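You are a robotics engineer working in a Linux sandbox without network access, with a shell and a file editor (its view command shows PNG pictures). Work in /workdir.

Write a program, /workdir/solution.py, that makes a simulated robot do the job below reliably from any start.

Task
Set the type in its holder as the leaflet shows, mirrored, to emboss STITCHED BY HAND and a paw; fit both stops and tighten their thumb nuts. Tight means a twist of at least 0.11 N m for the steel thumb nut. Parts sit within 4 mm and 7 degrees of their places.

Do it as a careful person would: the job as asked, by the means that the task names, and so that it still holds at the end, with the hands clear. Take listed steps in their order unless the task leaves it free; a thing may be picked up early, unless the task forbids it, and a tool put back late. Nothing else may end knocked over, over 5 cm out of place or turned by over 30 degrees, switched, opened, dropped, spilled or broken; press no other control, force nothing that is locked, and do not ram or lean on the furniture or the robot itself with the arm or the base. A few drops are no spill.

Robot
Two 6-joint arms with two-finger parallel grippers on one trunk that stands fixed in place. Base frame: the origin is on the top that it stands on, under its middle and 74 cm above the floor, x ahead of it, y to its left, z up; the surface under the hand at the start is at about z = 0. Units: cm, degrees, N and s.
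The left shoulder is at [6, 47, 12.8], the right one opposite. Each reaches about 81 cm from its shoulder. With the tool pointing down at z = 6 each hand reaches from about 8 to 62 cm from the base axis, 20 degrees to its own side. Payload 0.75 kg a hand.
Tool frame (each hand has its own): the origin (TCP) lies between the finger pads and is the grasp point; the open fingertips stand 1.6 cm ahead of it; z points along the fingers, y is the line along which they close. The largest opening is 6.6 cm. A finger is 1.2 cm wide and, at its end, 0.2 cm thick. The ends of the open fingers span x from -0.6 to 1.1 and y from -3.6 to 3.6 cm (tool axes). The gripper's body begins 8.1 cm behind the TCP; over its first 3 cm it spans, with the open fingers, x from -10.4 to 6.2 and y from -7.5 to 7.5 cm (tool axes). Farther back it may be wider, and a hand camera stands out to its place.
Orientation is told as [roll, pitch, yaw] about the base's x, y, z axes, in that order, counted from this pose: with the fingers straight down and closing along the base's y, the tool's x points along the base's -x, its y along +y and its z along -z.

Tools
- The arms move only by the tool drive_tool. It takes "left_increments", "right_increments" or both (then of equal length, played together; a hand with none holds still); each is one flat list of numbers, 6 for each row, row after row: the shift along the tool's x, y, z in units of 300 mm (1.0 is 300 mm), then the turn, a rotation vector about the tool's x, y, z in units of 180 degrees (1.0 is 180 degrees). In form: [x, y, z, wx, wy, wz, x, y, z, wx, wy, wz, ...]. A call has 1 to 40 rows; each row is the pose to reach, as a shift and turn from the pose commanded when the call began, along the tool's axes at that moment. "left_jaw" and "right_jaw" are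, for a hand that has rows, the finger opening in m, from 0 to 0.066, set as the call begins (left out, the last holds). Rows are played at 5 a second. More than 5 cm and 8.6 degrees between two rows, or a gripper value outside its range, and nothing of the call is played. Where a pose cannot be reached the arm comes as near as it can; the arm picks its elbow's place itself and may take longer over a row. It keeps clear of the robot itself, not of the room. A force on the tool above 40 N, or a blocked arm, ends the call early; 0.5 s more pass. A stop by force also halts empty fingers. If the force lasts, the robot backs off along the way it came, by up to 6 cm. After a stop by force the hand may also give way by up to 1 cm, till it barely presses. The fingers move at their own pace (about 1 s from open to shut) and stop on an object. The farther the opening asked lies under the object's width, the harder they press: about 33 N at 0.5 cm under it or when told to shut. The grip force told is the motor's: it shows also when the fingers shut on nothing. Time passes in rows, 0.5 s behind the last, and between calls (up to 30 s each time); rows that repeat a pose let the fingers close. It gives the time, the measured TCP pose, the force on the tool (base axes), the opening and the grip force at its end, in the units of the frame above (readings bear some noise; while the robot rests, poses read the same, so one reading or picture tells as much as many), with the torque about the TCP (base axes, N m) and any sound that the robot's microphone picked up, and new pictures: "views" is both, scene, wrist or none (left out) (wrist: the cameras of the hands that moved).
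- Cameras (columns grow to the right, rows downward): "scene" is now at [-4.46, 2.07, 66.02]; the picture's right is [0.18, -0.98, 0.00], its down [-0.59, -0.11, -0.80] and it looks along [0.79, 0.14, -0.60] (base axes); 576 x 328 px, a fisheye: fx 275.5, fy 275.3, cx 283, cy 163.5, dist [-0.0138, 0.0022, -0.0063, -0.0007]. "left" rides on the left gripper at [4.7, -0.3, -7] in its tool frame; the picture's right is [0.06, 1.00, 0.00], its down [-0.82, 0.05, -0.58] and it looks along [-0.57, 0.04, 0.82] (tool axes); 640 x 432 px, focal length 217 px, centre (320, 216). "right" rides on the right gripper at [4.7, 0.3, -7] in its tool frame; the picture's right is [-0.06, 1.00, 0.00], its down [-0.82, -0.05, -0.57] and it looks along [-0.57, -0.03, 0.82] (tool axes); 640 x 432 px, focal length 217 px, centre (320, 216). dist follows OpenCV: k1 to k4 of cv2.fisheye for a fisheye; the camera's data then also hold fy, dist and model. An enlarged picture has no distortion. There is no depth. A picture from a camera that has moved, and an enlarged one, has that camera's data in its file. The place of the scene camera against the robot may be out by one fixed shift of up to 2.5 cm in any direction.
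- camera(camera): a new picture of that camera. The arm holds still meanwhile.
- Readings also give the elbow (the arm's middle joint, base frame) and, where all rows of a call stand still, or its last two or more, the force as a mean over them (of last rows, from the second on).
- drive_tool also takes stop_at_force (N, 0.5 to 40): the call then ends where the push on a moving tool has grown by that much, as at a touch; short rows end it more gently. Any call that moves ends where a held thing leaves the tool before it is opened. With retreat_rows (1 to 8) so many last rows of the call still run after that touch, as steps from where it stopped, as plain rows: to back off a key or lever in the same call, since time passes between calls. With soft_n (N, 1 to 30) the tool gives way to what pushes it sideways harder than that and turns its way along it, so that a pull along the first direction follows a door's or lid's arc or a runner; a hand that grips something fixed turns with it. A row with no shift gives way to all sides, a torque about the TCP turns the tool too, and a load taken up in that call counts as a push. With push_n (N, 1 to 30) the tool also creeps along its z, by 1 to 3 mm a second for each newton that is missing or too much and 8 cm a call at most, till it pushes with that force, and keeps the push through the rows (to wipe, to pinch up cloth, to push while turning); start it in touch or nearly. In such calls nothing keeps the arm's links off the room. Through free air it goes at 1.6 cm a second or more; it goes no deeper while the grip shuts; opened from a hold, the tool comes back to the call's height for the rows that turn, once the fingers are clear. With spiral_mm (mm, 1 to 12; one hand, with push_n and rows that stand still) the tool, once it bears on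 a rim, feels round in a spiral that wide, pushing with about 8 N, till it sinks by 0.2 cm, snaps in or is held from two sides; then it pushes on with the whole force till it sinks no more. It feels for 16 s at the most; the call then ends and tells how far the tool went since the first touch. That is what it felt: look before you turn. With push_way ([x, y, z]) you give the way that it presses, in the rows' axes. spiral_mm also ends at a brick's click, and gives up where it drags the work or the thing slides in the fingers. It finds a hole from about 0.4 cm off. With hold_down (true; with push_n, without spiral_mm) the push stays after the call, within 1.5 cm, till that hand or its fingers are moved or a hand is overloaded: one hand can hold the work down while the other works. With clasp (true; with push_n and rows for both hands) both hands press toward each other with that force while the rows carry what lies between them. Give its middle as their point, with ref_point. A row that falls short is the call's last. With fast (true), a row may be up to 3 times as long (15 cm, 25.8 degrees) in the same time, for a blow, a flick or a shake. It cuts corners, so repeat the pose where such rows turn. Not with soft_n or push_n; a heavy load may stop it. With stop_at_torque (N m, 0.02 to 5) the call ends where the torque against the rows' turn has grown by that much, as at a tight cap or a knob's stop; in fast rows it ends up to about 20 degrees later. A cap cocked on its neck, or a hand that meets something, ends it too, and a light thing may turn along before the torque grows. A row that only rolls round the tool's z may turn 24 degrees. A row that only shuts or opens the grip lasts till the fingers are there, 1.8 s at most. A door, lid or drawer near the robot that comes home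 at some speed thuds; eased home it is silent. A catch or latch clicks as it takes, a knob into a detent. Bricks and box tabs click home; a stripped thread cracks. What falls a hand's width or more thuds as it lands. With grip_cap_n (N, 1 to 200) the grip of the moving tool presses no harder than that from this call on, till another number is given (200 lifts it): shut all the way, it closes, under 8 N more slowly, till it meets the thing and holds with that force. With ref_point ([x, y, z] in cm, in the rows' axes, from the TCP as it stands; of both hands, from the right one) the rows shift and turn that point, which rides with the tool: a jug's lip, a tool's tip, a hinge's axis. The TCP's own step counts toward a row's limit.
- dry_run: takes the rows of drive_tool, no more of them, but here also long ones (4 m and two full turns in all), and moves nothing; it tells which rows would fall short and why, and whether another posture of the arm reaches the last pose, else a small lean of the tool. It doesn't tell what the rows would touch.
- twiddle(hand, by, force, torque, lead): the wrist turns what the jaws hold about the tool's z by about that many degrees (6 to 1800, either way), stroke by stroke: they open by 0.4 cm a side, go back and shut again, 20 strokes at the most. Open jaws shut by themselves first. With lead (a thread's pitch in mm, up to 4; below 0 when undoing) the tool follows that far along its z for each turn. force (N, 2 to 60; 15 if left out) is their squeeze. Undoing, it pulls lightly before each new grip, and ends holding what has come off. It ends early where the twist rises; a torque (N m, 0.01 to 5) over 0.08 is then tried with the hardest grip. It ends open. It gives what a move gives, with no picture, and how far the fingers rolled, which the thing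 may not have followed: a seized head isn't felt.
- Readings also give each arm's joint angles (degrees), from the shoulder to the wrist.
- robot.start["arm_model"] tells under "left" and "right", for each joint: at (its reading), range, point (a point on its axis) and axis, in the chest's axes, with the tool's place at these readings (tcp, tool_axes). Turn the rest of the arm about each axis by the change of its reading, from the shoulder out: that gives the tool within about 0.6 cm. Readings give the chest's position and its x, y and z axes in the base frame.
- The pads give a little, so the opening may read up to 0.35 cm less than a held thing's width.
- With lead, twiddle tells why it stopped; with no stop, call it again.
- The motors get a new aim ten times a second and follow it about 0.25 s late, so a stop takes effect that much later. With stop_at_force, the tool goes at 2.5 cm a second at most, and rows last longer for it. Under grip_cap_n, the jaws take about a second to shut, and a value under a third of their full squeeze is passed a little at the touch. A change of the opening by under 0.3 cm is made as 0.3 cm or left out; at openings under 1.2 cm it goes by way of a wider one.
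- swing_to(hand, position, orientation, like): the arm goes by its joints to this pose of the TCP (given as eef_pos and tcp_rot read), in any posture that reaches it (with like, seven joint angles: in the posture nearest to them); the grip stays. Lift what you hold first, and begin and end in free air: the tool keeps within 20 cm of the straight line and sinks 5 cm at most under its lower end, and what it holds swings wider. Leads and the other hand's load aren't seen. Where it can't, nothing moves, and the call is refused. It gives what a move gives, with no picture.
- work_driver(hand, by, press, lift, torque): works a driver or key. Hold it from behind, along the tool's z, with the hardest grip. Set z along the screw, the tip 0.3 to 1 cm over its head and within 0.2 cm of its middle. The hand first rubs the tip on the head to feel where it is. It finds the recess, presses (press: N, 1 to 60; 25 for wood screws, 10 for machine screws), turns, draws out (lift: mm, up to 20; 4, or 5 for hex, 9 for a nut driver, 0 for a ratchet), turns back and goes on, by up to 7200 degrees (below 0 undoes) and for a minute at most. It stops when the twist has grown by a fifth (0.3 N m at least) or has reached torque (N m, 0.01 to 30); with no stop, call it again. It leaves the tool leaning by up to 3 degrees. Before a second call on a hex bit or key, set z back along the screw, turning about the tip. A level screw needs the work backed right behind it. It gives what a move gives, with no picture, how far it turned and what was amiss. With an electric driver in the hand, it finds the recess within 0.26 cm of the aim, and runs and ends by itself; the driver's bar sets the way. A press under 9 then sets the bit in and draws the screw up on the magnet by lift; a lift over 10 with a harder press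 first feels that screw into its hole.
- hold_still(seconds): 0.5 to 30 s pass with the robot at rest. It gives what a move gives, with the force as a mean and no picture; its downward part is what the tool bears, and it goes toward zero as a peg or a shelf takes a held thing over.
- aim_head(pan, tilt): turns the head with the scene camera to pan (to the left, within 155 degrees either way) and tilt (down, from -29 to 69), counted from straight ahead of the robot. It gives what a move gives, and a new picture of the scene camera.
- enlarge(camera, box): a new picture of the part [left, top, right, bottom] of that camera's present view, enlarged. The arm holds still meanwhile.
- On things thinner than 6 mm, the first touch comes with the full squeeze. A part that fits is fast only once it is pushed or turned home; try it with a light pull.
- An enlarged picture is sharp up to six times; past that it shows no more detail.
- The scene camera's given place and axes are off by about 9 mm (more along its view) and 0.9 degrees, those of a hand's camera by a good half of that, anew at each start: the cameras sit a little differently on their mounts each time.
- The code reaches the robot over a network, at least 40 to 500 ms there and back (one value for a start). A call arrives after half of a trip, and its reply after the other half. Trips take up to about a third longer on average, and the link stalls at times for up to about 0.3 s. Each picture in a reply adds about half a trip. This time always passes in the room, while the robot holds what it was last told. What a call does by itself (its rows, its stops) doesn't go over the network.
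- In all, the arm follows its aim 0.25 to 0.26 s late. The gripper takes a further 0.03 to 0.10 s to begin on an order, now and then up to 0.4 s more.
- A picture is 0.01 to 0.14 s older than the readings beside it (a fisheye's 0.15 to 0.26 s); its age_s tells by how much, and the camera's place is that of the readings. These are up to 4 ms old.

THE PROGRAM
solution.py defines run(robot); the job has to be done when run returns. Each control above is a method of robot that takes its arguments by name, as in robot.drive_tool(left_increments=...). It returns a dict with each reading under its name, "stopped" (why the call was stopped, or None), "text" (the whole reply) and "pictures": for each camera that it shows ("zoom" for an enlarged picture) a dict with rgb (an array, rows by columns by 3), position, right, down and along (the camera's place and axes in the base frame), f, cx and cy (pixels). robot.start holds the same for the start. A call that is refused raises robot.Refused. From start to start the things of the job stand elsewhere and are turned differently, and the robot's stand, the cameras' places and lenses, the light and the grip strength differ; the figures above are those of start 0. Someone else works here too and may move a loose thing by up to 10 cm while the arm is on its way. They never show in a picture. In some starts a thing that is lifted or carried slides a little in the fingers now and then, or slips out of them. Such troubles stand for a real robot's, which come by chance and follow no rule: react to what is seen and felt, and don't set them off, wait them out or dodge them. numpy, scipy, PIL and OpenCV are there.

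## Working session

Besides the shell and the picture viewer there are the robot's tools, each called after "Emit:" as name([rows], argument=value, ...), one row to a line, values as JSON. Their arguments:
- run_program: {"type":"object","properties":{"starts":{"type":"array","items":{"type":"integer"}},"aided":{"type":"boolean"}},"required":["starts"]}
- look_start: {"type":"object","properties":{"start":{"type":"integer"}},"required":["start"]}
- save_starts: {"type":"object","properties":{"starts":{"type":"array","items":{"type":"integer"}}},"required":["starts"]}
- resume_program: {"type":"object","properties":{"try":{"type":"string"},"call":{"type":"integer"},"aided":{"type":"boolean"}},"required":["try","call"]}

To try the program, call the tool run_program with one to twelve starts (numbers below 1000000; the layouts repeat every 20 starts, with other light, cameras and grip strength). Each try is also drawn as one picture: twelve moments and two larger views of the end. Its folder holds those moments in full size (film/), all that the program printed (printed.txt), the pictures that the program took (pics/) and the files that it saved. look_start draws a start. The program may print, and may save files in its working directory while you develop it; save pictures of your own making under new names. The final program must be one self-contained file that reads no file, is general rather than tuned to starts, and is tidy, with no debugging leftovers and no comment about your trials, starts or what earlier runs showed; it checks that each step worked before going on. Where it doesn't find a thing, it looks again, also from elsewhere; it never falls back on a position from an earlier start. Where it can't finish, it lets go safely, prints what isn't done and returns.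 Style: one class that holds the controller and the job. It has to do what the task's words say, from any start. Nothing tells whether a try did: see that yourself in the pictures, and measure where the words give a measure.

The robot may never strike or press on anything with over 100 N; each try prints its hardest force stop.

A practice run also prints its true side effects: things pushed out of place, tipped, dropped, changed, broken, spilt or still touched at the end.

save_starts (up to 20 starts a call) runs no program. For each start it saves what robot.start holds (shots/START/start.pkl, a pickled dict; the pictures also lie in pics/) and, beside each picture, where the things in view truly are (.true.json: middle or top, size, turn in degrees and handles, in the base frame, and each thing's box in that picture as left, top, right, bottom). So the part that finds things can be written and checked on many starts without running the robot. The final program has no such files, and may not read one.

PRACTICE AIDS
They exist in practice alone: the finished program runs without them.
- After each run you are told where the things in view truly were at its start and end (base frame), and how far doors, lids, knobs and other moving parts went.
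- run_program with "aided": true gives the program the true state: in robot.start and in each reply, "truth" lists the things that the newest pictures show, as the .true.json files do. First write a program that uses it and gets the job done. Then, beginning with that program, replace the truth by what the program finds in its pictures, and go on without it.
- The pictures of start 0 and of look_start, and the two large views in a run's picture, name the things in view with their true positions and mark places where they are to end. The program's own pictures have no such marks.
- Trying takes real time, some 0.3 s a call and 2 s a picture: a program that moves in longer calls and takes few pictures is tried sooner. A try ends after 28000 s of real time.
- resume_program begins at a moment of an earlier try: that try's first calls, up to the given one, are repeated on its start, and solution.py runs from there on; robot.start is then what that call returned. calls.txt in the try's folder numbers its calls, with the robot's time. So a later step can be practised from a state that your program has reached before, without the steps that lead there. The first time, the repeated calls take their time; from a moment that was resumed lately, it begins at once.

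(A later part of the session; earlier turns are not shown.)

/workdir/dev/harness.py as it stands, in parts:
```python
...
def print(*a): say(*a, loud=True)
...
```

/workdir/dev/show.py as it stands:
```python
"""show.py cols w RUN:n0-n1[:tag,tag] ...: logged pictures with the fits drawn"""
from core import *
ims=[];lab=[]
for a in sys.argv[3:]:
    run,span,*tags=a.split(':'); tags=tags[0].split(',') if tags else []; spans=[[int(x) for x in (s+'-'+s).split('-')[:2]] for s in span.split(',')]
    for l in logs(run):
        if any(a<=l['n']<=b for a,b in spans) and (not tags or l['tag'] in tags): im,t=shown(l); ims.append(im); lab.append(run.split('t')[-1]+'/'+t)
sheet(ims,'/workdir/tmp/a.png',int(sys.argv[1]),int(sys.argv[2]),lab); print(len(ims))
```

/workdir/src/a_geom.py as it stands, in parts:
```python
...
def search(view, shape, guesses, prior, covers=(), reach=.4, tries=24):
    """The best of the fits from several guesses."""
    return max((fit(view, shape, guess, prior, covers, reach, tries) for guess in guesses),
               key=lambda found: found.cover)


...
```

```bash
cd /workdir; python - <<'E'
import re,numpy as np
L=open('runs/017_start7/trace.txt').read().split('\n')
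seqs=[];cur=None;free=[];back=[];end=[]
for l in L:
    m=re.search(r'roll \((-?\d+), (\d+)\) twist (\S+) gap (\S+)',l)
    if not m: continue
    a,p,t,g=int(m[1]),int(m[2]),float(m[3]),float(m[4])
    if a==2:
        if g>1.7: cur.append(t)
    else:
        cur=[];seqs.append(cur)
        if a<0: back.append(t)
        else: end.append((p,t,g))
S=np.array([s for s in seqs if len(s)==10]);print(S.shape,S.mean(0).round(3),S.std(0).round(3),S[:,2:].mean(1).round(3))
print(np.mean(back),np.std(back),len(back)); print(end[:14])
E
sed -n 75,135p runs/017_start7/trace.txt | cut -c1-130
```

```text
(29, 10) [0.177 0.163 0.169 0.144 0.132 0.13  0.144 0.139 0.12  0.12 ] [0.026 0.043 0.042 0.057 0.036 0.031 0.035 0.038 0.065 0.05 ] [0.129 0.172 0.138 0.139 0.118 0.138 0.11  0.094 0.132 0.104 0.145 0.108
 0.148 0.118 0.109 0.16  0.179 0.148 0.169 0.118 0.114 0.124 0.145 0.18
 0.144 0.136 0.135 0.14  0.19 ]
-0.004567901234567901 0.019503047100708843 81
[(16, 0.02, 1.89), (23, 0.05, 1.89), (23, 0.03, 1.87), (23, 0.03, 1.89), (7, 0.05, 1.89), (7, 0.04, 1.87), (7, -0.1, 1.89), (7, -0.13, 1.87), (7, -0.16, 1.87), (7, -0.09, 1.89), (23, -0.17, 1.89), (7, -0.01, 0.0), (7, -0.18, 1.89), (7, -0.1, 1.89)]
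 233   274   roll (-340, 23) twist -0.03 gap 3.19 q 167.9 [39.72  4.06  4.14] grip 0.0
 235   274  fitted nut [-0.02  0.02  0.29 -0.09  0.13 -0.09] c0.78
 240   289   roll (340, 7) twist 0.05 gap 1.89 q -167.2 [39.49  4.33  3.98] grip 23.7
 242   294   roll (-340, 23) twist -0.03 gap 3.19 q 167.2 [39.56  4.22  4.1 ] grip 0.1
 244   294  fitted nut [ 0.01  0.01  0.2   0.11  0.26 -0.03] c0.77
 249   309   roll (340, 7) twist 0.04 gap 1.87 q -167.3 [39.57  4.28  4.06] grip 22.8
 251   313   roll (-340, 23) twist -0.02 gap 3.17 q 167.3 [39.61  4.25  4.18] grip 0.0
 253   313  fitted nut [-0.03  0.03  0.11 -0.04  0.25  0.06] c0.77
 257   324 STOP drive_tool stopped in row 29 (left hand): the torque grew by the amount asked; the commanded pose is 
 257   324   roll (340, 7) twist -0.10 gap 1.89 q -29.3 [39.65  4.41  3.94] grip 22.6
 258   325   roll (2, 1) twist 0.20 gap 1.89 q -30.0 [39.65  4.42  3.94] grip 22.8
 259   326   roll (2, 1) twist 0.21 gap 1.89 q -31.8 [39.66  4.44  3.93] grip 22.7
 260   327   roll (2, 1) twist 0.19 gap 1.87 q -33.9 [39.63  4.47  3.92] grip 22.7
 261   329   roll (2, 1) twist 0.07 gap 1.85 q -36.3 [39.65  4.51  3.93] grip 22.6
 262   330   roll (2, 1) twist 0.12 gap 1.85 q -38.3 [39.68  4.54  3.93] grip 23.4
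 263   331   roll (2, 1) twist 0.11 gap 1.85 q -40.3 [39.69  4.58  3.92] grip 22.8
 264   332   roll (2, 1) twist 0.13 gap 1.87 q -42.3 [39.71  4.59  3.95] grip 22.7
 265   333   roll (2, 1) twist 0.15 gap 1.87 q -44.1 [39.72  4.6   3.94] grip 22.8
 266   334   roll (2, 1) twist 0.17 gap 1.87 q -46.0 [39.73  4.62  3.94] grip 23.0
 267   336   roll (2, 1) twist 0.09 gap 1.83 q -48.5 [39.77  4.65  3.93] grip 23.4
 269   338   touch: miss [ 0.09 -0.15  1.95] F [-2.2, 1.2, -5.6]
 271   341   roll (-340, 23) twist 0.02 gap 3.23 q 167.4 [39.87  4.34 10.67] grip 0.1
 273   341  fitted nut [0.03 0.01 0.25 0.3  0.51 0.13] c0.83
 277   356 STOP drive_tool stopped in row 24 (left hand): the torque grew by the amount asked; the commanded pose is 
 277   356   roll (340, 7) twist -0.13 gap 1.87 q 8.6 [39.58  4.32  3.86] grip 23.2
 278   357   roll (2, 1) twist 0.15 gap 1.87 q 8.0 [39.58  4.32  3.86] grip 22.9
 279   358   roll (2, 1) twist 0.19 gap 1.87 q 6.1 [39.57  4.34  3.86] grip 23.0
 280   360   roll (2, 1) twist 0.22 gap 1.89 q 4.2 [39.55  4.36  3.86] grip 23.5
 281   361   roll (2, 1) twist 0.20 gap 1.89 q 2.2 [39.55  4.4   3.88] grip 22.7
 282   362   roll (2, 1) twist 0.22 gap 1.87 q -0.1 [39.55  4.42  3.88] grip 23.1
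 283   363   roll (2, 1) twist 0.12 gap 1.85 q -2.4 [39.56  4.45  3.88] grip 22.7
 284   364   roll (2, 1) twist 0.15 gap 1.85 q -4.3 [39.56  4.44  3.85] grip 22.7
 285   366   roll (2, 1) twist 0.11 gap 1.85 q -6.2 [39.58  4.47  3.85] grip 22.4
 286   367   roll (2, 1) twist 0.15 gap 1.87 q -8.4 [39.59  4.49  3.85] grip 23.2
 287   368   roll (2, 1) twist 0.21 gap 1.87 q -10.1 [39.62  4.52  3.86] grip 22.9
 289   370   touch: miss [ 0.19 -0.18  1.24] F [-1.9, 2.2, -6.2]
 291   373   roll (-340, 23) twist 0.03 gap 3.17 q 167.4 [39.9   4.24  9.05] grip 0.1
 293   373  fitted nut [0.03 0.01 0.23 0.41 0.6  0.16] c0.83
 297   388 STOP drive_tool stopped in row 26 (left hand): the torque grew by the amount asked; the commanded pose is 
 297   388   roll (340, 7) twist -0.16 gap 1.87 q -0.5 [39.79  4.33  3.87] grip 23.0
 298   389   roll (2, 1) twist 0.10 gap 1.85 q -1.2 [39.79  4.35  3.88] grip 23.4
 299   390   roll (2, 1) twist 0.10 gap 1.83 q -3.0 [39.79  4.38  3.87] grip 23.3
 300   392   roll (2, 1) twist 0.09 gap 1.83 q -4.9 [39.79  4.42  3.85] grip 23.1
 301   393   roll (2, 1) twist 0.10 gap 1.83 q -6.7 [39.8   4.44  3.84] grip 22.9
 302   394   roll (2, 1) twist 0.15 gap 1.83 q -9.1 [39.81  4.46  3.84] grip 22.4
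 303   395   roll (2, 1) twist 0.09 gap 1.80 q -11.3 [39.85  4.49  3.83] grip 22.9
 304   396   roll (2, 1) twist 0.03 gap 1.76 q -13.3 [39.87  4.52  3.83] grip 23.1
 305   398   roll (2, 1) twist 0.11 gap 1.74 q -15.2 [39.88  4.55  3.84] grip 22.8
 306   399   roll (2, 1) twist 0.12 gap 1.74 q -17.0 [39.9   4.56  3.85] grip 22.7
 307   400 STOP drive_tool stopped in row 3 (left hand): the held thing left the tool; the commanded pose is now the 
 307   400   roll (2, 1) twist 0.04 gap 0.00 q -19.5 [40.14  4.77  3.87] grip 17.8
 309   402   touch: miss [ 0.14 -0.18  1.39] F [-0.8, 1.6, -6.0]
 311   406   roll (-340, 23) twist -0.03 gap 3.19 q 167.4 [40.27  4.6   9.23] grip 0.1
 312   406   holder [ 0.17  0.29 -0.02  0.04 -0.34 -1.97] c0.70 z -0.04 lean 1.0
 313   406  fitted nut None c0.14
 313   406 Setback: the nut is not to be seen on its stud
 319   413   spot [38.15 -3.73] -91 [ 0.55  0.2   0.03  0.53  0.87 -0.12]
 321   417  look_round [40.29  4.57  7.63] leads 5
 323   417  fitted stop [ 0.08  0.01  0.12  0.27 -0.94 -1.07] c0.64
 325   417  fitted nut [-0.03 -0.01  0.33  0.16 -0.3   0.19] c0.84
 325   417 review wrong []
```

```bash
cd /workdir; python dev/show.py 3 520 017_start7:121-130; for d in runs/016_start0 runs/016_start7 runs/016_start6; do grep -B4 -A3 "Setback" $d/trace.txt | cut -c1-150; done
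```

```text
4
 792   892   gauge paw [-0.48 -0.15  0.97]
 795   893   gauge paw [-0.43 -0.06  0.94]
 797   895   load [ 0.02 -0.    0.01 -0.09 -0.32  0.13] c0.59 gap 1.90
 798   895   gauge paw [-0.6   0.05  0.19]
 800   897 Setback: the paw is not to be seen in the fingers
 801   898   touch: miss(holder axes) [-0.12 -0.39  0.05] F [-9.7, 16.0, -3.3]
 809   909   spot [30.05 -0.98] 100 [ 0.13 -0.13 -0.05  0.07 -0.26 -0.14]
 812   913   examine [45.35 14.06  1.4 ] paw 1.03 lean 0 rests 1 [45.14 14.23  1.91]
 224   262 == advance I
 226   266   examine [ 42.05 -31.65   1.85] I 1.15 lean 0 rests 1 [ 42.22 -31.59   1.84]
 227   266  inspect I -> I 1.15 lean 0 [ 42.22 -31.59   1.84]
 227   266  plan right tilt 1 room 0.36 open 3.2 goal None cpu 0.3
 234   276 Setback: the I is not to be seen in the fingers
 235   277 STOP drive_tool stopped in row 1 (right hand): the held thing left the tool; the commanded pose is now the measured one
 236   278   touch: miss(holder axes) [-0.1   0.24  0.61] F [0.4, 0.0, -4.9]
 239   281   touch: miss(holder axes) [-0.29  0.2   1.01] F [-1.6, 0.7, 22.9]
--
 380   401   examine [ 42.4  -31.35   1.76] I 1.15 lean 0 rests 1 [ 42.51 -31.22   1.84]
 381   401  inspect I -> I 1.15 lean 0 [ 42.51 -31.22   1.84]
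 381   401  plan right tilt 0 room 0.36 open 3.2 goal None cpu 0.3
 389   414 STOP drive_tool stopped in row 8 (right hand): the held thing left the tool; the commanded pose is now the measured one
 389   414 Setback: stopped in row 8 (right hand): the held thing left the tool; the commanded pose is now the measured one
 391   416   touch: miss(holder axes) [-0.17  0.02  1.22] F [0.4, 1.1, -5.3]
 395   420   spot [37.21 -3.88] -91 [ 0.02 -0.03 -0.02  0.12  0.24 -0.18]
 398   423   examine [ 40.61 -18.14   1.4 ] 1.6 0.84 lean 90 rests 1 [ 40.67 -18.05   1.07]
--
 404   426   examine [ 40.67 -18.05   1.07] 1.6 1.07 lean 88 rests 1 [ 40.62 -18.07   1.12]
 406   426   examine [ 41.2  -24.12   1.4 ] 1.0 0.94 lean 90 rests 1 [ 41.18 -24.01   1.45]
 416   456  inspect 1.6 -> 1.6 1.07 lean 88 [ 40.62 -18.07   1.12]
 416   456  plan right tilt 2 room 0.36 open 3.3 goal [22.   -6.77  0.8 ] lean 90 cpu 0.4
 418   466 Setback: the 1.6 is not where it was
 424   470   spot [37.19 -3.91] -91 [-0.   -0.1   0.05  0.1  -0.01 -0.18]
 426   473  look_round [ 40.86 -18.16   4.42] leads 24
 429   475  fitted S [ 0.02 -0.04  0.05 -1.17  0.12  0.16] c0.80
--
 556   632   gauge C [-0.17  0.06  3.22]
 559   633   gauge C [-0.47  0.12  2.7 ]
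 562   634   gauge C [-0.46  0.02  1.3 ]
 565   636   gauge C [-0.43  0.02  0.15]
 567   638 Setback: the C is not to be seen in the fingers
 576   654   spot [37.21 -3.89] -91 [ 0.07 -0.03 -0.03 -0.2  -0.02 -0.14]
 580   660   examine [15.96  5.67  1.4 ] C 1.12 lean 0 rests 1 [16.    6.05  1.21]
 580   660  look_round [15.93  5.9   1.42] leads 24
--
1012  1082   examine [32.88 34.72  2.07] paw 1.16 lean 0 rests 1 [32.98 34.73  1.99]
1013  1082  inspect paw -> paw 1.16 lean 0 [32.98 34.73  1.99]
1013  1082  plan left tilt 0 room 0.36 open 3.2 goal None cpu 0.3
1019  1093 STOP drive_tool stopped in row 3 (left hand): the held thing left the tool; the commanded pose is now the measured one
1019  1093 Setback: stopped in row 3 (left hand): the held thing left the tool; the commanded pose is now the measured one
1021  1095   touch: miss(holder axes) [ 0.25 -0.17  0.78] F [0.5, -0.5, -5.7]
1025  1099   spot [37.28 -3.88] -90 [ 0.1   0.03 -0.02 -0.16 -0.04  0.01]
1028  1103   examine [32.22 35.22  1.4 ] paw 1.12 lean 0 rests 1 [32.85 34.76  2.04]
--
1529  1740 STOP drive_tool stopped in row 19 (left hand): the held thing left the tool; the commanded pose is now the measured one
1529  1740   roll (340, 7) twist -0.01 gap 0.00 q 39.3 [33.25  4.28  3.83]
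1531  1743   touch: miss(holder axes) [0.1  0.04 1.16] F [-1.3, 1.8, -6.1]
1533  1745   roll (-340, 23) twist -0.01 gap 3.19 q 167.4 [33.25  4.19  8.92]
1534  1745 Setback: the holder is not where it was
1540  1753   spot [36.93 -3.29] -90 [ 0.48  0.71 -0.03 -0.38  0.54 -3.1 ]
1542  1755  look_round [33.26  4.16  7.32] leads 24
1546  1761  fitted S [ 0.06 -0.03  0.07 -0.46 -0.17 -0.34] c0.79
 761   939 == advance stop
 763   943   examine [ 30.28 -20.74   1.58] stop 0.96 lean 4 rests 0 [ 30.62 -20.41   1.45]
 764   943  inspect stop -> stop 0.96 lean 4 [ 30.62 -20.41   1.45]
 764   943  plan right tilt 5 room 0.36 open 3.1 goal None cpu 0.3
 766   947 Setback: the stop is not where it was
 772   954   spot [31.71  0.87] -12 [-0.05 -0.02  0.03  0.42  0.49 -0.03]
 775   957   examine [ 24.94 -28.29   1.4 ] stop 1.10 lean 0 rests 1 [ 24.81 -27.81   1.67]
 775   957  look_round [ 30.87 -20.61   4.6 ] leads 7
--
 855  1023  plan left tilt 2 room 0.36 open 3.1 goal None cpu 0.3
 862  1031   load [-0.   -0.   -0.14  0.08  0.55  0.22] c0.76 gap 1.85
 865  1034   gauge stop [0.05 0.08 4.68]
 866  1036 STOP drive_tool stopped in row 2 (left hand): the held thing left the tool; the commanded pose is now the measured one
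 866  1036 Setback: stopped in row 2 (left hand): the held thing left the tool; the commanded pose is now the measured one
 868  1038   touch: miss(holder axes) [ 0.18 -0.3   0.92] F [-0.6, 1.8, -5.9]
 872  1041   spot [31.59  0.82] -12 [-0.07 -0.13  0.02 -0.02  0.26  0.18]
 876  1048   examine [25.71 -0.34  1.4 ] stop 1.09 lean 0 rests 1 [25.11 -0.8   1.56]
--
 920  1083 == advance stop
 923  1090   examine [25.11 -0.8   1.56] stop 1.09 lean 0 rests 1 [25.06 -0.89  1.52]
 924  1090  inspect stop -> stop 1.09 lean 0 [25.06 -0.89  1.52]
 924  1090  plan right tilt 15 room 0.15 open 4.9 goal [14.    6.58  0.  ] lean 0 cpu 10.9
 930  1113 Setback: the fingers did not close on the stop
 932  1116   touch: miss(holder axes) [-0.06  0.15  0.43] F [0.9, -0.8, -5.3]
 936  1123   spot [31.75  1.  ] -12 [-0.07  0.06 -0.02  0.04  0.48 -0.42]
 939  1126   examine [25.74 -0.31  1.4 ] stop 1.07 lean 0 rests 1 [25.12 -0.73  1.61]
```

View /workdir/tmp/a.png

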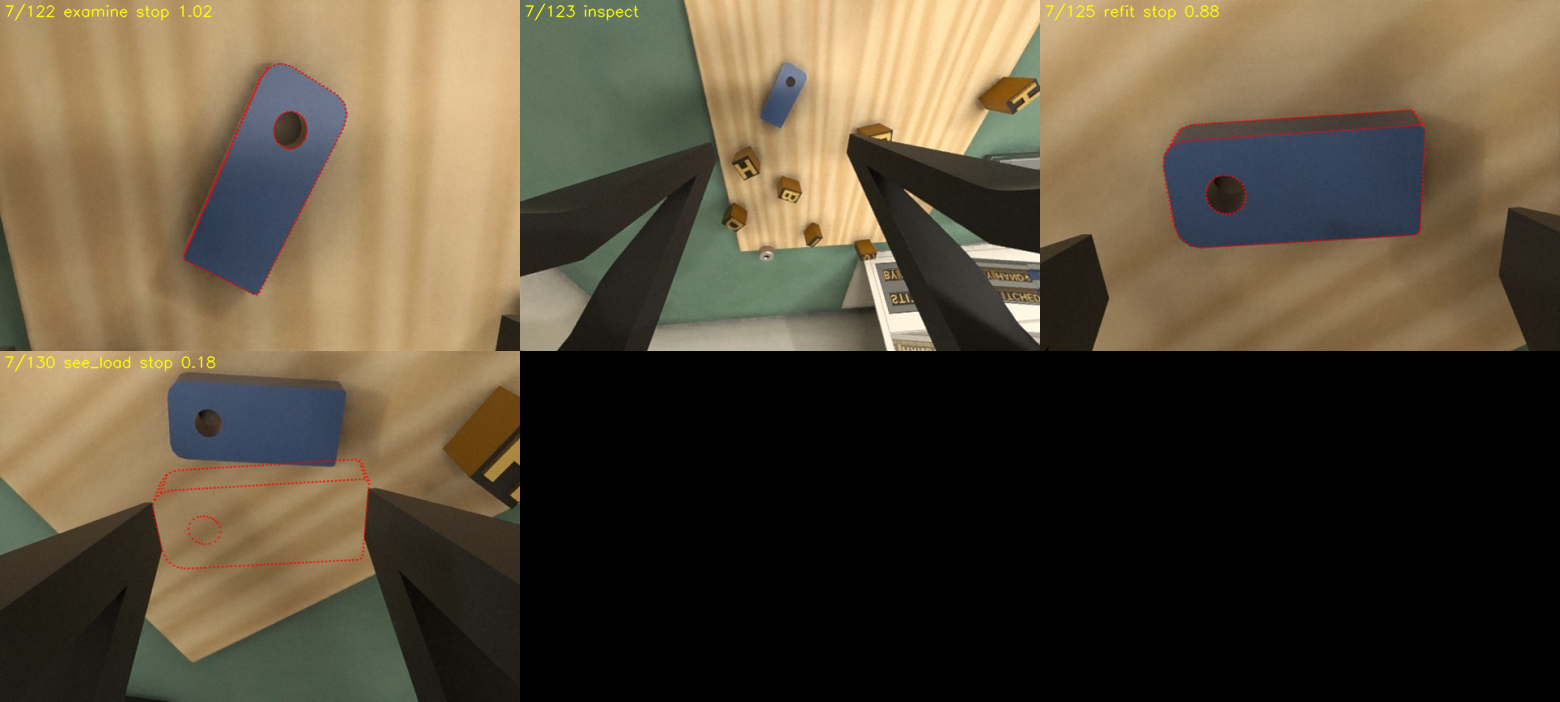

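```bash
cd /workdir; ls runs/016_start0 | head; ls runs/016_start0/pics | wc -l; ls runs/016_start0/pics | sed -n 1,6p; cat dev/sheet.py; grep -n "^79[5-9] \|^800 " runs/016_start0/calls.txt
```

```text
calls.txt
film.png
printed.txt
solution.py
trace.txt
0
import sys,cv2,numpy as np,glob,os
def sheet(ims,out,cols=3,w=640,labels=None):
    t=[]
    for i,im in enumerate(ims):
        if im.ndim==2: im=cv2.cvtColor(im,cv2.COLOR_GRAY2BGR)
        s=w/max(im.shape[:2]); im=cv2.resize(im,None,fx=s,fy=s,interpolation=cv2.INTER_AREA if s<1 else cv2.INTER_CUBIC)
        if labels: cv2.putText(im,str(labels[i]),(4,16),0,.5,(0,255,255),1,cv2.LINE_AA)
        t.append(im)
    rows=[]
    for k in range(0,len(t),cols):
        r=t[k:k+cols]; H=max(i.shape[0] for i in r); c=np.zeros((H,w*cols,3),np.uint8)
        for j,i in enumerate(r): c[:i.shape[0],j*w:j*w+i.shape[1]]=i
        rows.append(c)
    cv2.imwrite(out,np.vstack(rows))
if __name__=='__main__':
    run=sorted(glob.glob('/workdir/runs/%s*'%sys.argv[1]))[0]; cols=int(sys.argv[2]); w=int(sys.argv[3]); fs=[]
    for n in sys.argv[4:]:
        if '-' in n:
            a,b=map(int,n.split('-')); 
            for k in range(a,b+1): fs+=sorted(glob.glob(run+'/pics/%03d_*.png'%k))
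        else: fs+=sorted(glob.glob(run+'/pics/%03d_*.png'%int(n)))
    sheet([cv2.imread(f) for f in fs],'/workdir/tmp/a.png',cols,w,[os.path.basename(f)[:-4] for f in fs])
795:795 893.1 s camera
796:796 894.6 s drive_tool
797:797 894.7 s enlarge
798:798 894.9 s camera
799:799 896.6 s drive_tool
800:800 896.7 s enlargels: cannot access 'runs/016_start0/pics': No such file or directory
ls: cannot access 'runs/016_start0/pics': No such file or directory
```

```bash
cd /workdir; grep -m3 -B12 -A3 "do not get down" runs/016_start2/trace.txt | cut -c1-160; grep -c "" runs/016_start2/trace.txt; grep "plan\|Setback" runs/016_start2/trace.txt | cut -c1-140 | head -40; df -h /workdir | tail -1
```

```text
 208   378  inspect 1.4 -> T 1.09 lean 90 [13.84 21.91  1.25]
 208   378  plan left tilt 43 room 0.36 open 2.7 goal [14. 22.  0.] lean 0 cpu 0.3
 222   412 == advance S
 225   419   examine [ 46.88 -20.71   1.17] 1.5 0.91 lean 89 rests 1 [ 46.66 -20.53   1.2 ]
 228   423  inspect 1.5 -> 1.5 0.91 lean 89 [ 46.66 -20.53   1.2 ]
 228   423  plan right tilt 15 room 0.36 open 2.7 goal [ 40.66 -11.62   1.  ] lean 90 cpu 0.6
 235   440   load [ 0.   -0.05 -0.02 -2.51 -0.01  0.25] c0.65 gap 1.40
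 241   455 == advance S
 243   458   examine [ 39.66 -12.22   1.02] 1.4 0.99 lean 89 rests 1 [ 39.48 -12.36   1.99]
 250   481  inspect 1.5 -> S 1.08 lean 90 [ 39.67 -12.38   1.07]
 250   481  plan right tilt 43 room 0.12 open 2.0 goal [ 40. -12.   0.] lean 0 cpu 0.3
 255   494   touch: miss(holder axes) [ 0.49 -0.08  0.78] F [4.9, -0.9, 16.0]
 255   494 Setback: the fingers do not get down round the S
 257   498   touch: miss(holder axes) [ 0.03 -0.19 -0.41] F [0.8, -0.7, -6.0]
 261   507   spot [31.17  3.24] 8 [ 0.14 -0.    0.    0.    0.   -0.1 ]
 264   511   examine [ 39.64 -12.44   1.4 ] 1.5 0.94 lean 91 rests 1 [ 39.65 -12.33   1.28]
 264   511  look_round [ 39.71 -12.35   1.92] leads 3
 264   511 review wrong []
 264   511 == advance S
 266   515   examine [ 39.65 -12.33   1.28] 1.5 1.00 lean 89 rests 1 [ 39.61 -12.27   1.26]
 269   519  inspect 1.5 -> S 1.10 lean 90 [ 39.7  -12.27   1.12]
 269   519  plan right tilt 43 room 0.15 open 2.0 goal [ 40. -12.   0.] lean 0 cpu 0.3
 274   532   touch: miss(holder axes) [ 0.41 -0.02  0.72] F [7.3, -0.4, 19.6]
 274   532 Setback: the fingers do not get down round the S
 280   545   spot [31.08  3.26] 8 [-0.09  0.04  0.    0.    0.   -0.01]
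 283   548   examine [ 39.62 -12.52   1.4 ] 1.5 0.96 lean 91 rests 1 [ 39.66 -12.38   1.27]
 283   548  look_round [ 39.62 -12.3    1.85] leads 3
 283   548 review wrong []
 283   548 == advance S
 285   552   examine [ 39.66 -12.38   1.27] 1.4 1.02 lean 89 rests 1 [ 39.54 -12.38   2.09]
 292   576  inspect 1.5 -> S 1.11 lean 90 [ 39.67 -12.28   1.1 ]
 292   576  plan right tilt 43 room 0.15 open 2.0 goal [ 40. -12.   0.] lean 0 cpu 0.3
 297   589   touch: miss(holder axes) [0.35 0.15 0.65] F [5.2, 1.2, 17.8]
 297   589 Setback: the fingers do not get down round the S
 303   602   spot [31.08  3.19] 8 [-0.01 -0.07  0.    0.    0.    0.02]
 306   606   examine [ 39.65 -12.48   1.4 ] 1.5 0.93 lean 91 rests 1 [ 39.62 -12.37   1.25]
 306   606  look_round [ 39.51 -12.13   1.8 ] leads 3
595
 123   188  plan left tilt 4 room 0.34 open 2.6 goal [14.77 22.    1.  ] lean 90 cpu 0.5
 130   207 Setback: the fingers did not close on the 1.4
 144   231  plan left tilt 4 room 0.36 open 2.6 goal [14.77 22.    1.  ] lean 90 cpu 0.5
 150   248 Setback: the fingers did not close on the 1.4
 164   273  plan left tilt 2 room 0.36 open 2.6 goal [14.77 22.    1.  ] lean 90 cpu 0.4
 171   290 Setback: the fingers did not close on the 1.4
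 186   321  plan left tilt 3 room 0.34 open 2.6 goal [14.77 22.    1.  ] lean 90 cpu 0.4
 208   378  plan left tilt 43 room 0.36 open 2.7 goal [14. 22.  0.] lean 0 cpu 0.3
 228   423  plan right tilt 15 room 0.36 open 2.7 goal [ 40.66 -11.62   1.  ] lean 90 cpu 0.6
 250   481  plan right tilt 43 room 0.12 open 2.0 goal [ 40. -12.   0.] lean 0 cpu 0.3
 255   494 Setback: the fingers do not get down round the S
 269   519  plan right tilt 43 room 0.15 open 2.0 goal [ 40. -12.   0.] lean 0 cpu 0.3
 274   532 Setback: the fingers do not get down round the S
 292   576  plan right tilt 43 room 0.15 open 2.0 goal [ 40. -12.   0.] lean 0 cpu 0.3
 297   589 Setback: the fingers do not get down round the S
 315   634  plan right tilt 43 room 0.15 open 2.0 goal [ 40. -12.   0.] lean 0 cpu 0.3
 320   646 Setback: the fingers do not get down round the S
 338   691  plan right tilt 43 room 0.15 open 2.0 goal [ 40. -12.   0.] lean 0 cpu 0.3
 343   704 Setback: the fingers do not get down round the S
 361   749  plan right tilt 43 room 0.15 open 2.0 goal [ 40. -12.   0.] lean 0 cpu 0.3
 366   761 Setback: the fingers do not get down round the S
 380   786  plan right tilt 43 room 0.15 open 2.0 goal [ 40. -12.   0.] lean 0 cpu 0.3
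 385   799 Setback: the fingers do not get down round the S
 403   844  plan right tilt 43 room 0.24 open 2.3 goal [ 40. -12.   0.] lean 0 cpu 0.3
 408   856 Setback: the fingers do not get down round the S
 426   902  plan right tilt 43 room 0.15 open 2.0 goal [ 40. -12.   0.] lean 0 cpu 0.3
 444   941  plan right tilt 0 room 0.36 open 3.2 goal [14. -6.  0.] lean 0 cpu 0.3
 460   966  plan left tilt 0 room 0.36 open 3.2 goal None cpu 0.3
 491  1005  plan left tilt 0 room 0.36 open 3.2 goal None cpu 0.3
 521  1048  plan right tilt 0 room 0.36 open 2.2 goal [14. -6.  0.] lean 0 cpu 0.3
 537  1072  plan left tilt 0 room 0.36 open 3.2 goal None cpu 0.2
 571  1122  plan left tilt 0 room 0.36 open 3.2 goal None cpu 0.3
 630  1192  plan left tilt 0 room 0.36 open 3.2 goal None cpu 0.3
 660  1230  plan right tilt 0 room 0.36 open 2.8 goal [14. -6.  0.] lean 0 cpu 0.3
 684  1269  plan right tilt 1 room 0.36 open 3.2 goal None cpu 0.3
 718  1324  plan left tilt 0 room 0.36 open 3.2 goal None cpu 0.3
 754  1373  plan right tilt 1 room 0.36 open 3.2 goal None cpu 0.3
 787  1429  plan right tilt 0 room 0.36 open 2.6 goal [14.  2.  0.] lean 0 cpu 0.4
 805  1469  plan left tilt 0 room 0.36 open 3.2 goal None cpu 0.3
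 834  1515  plan left tilt 0 room 0.36 open 3.2 goal None cpu 0.3
/dev/vda        252G  2.3G   79G   3% /
```

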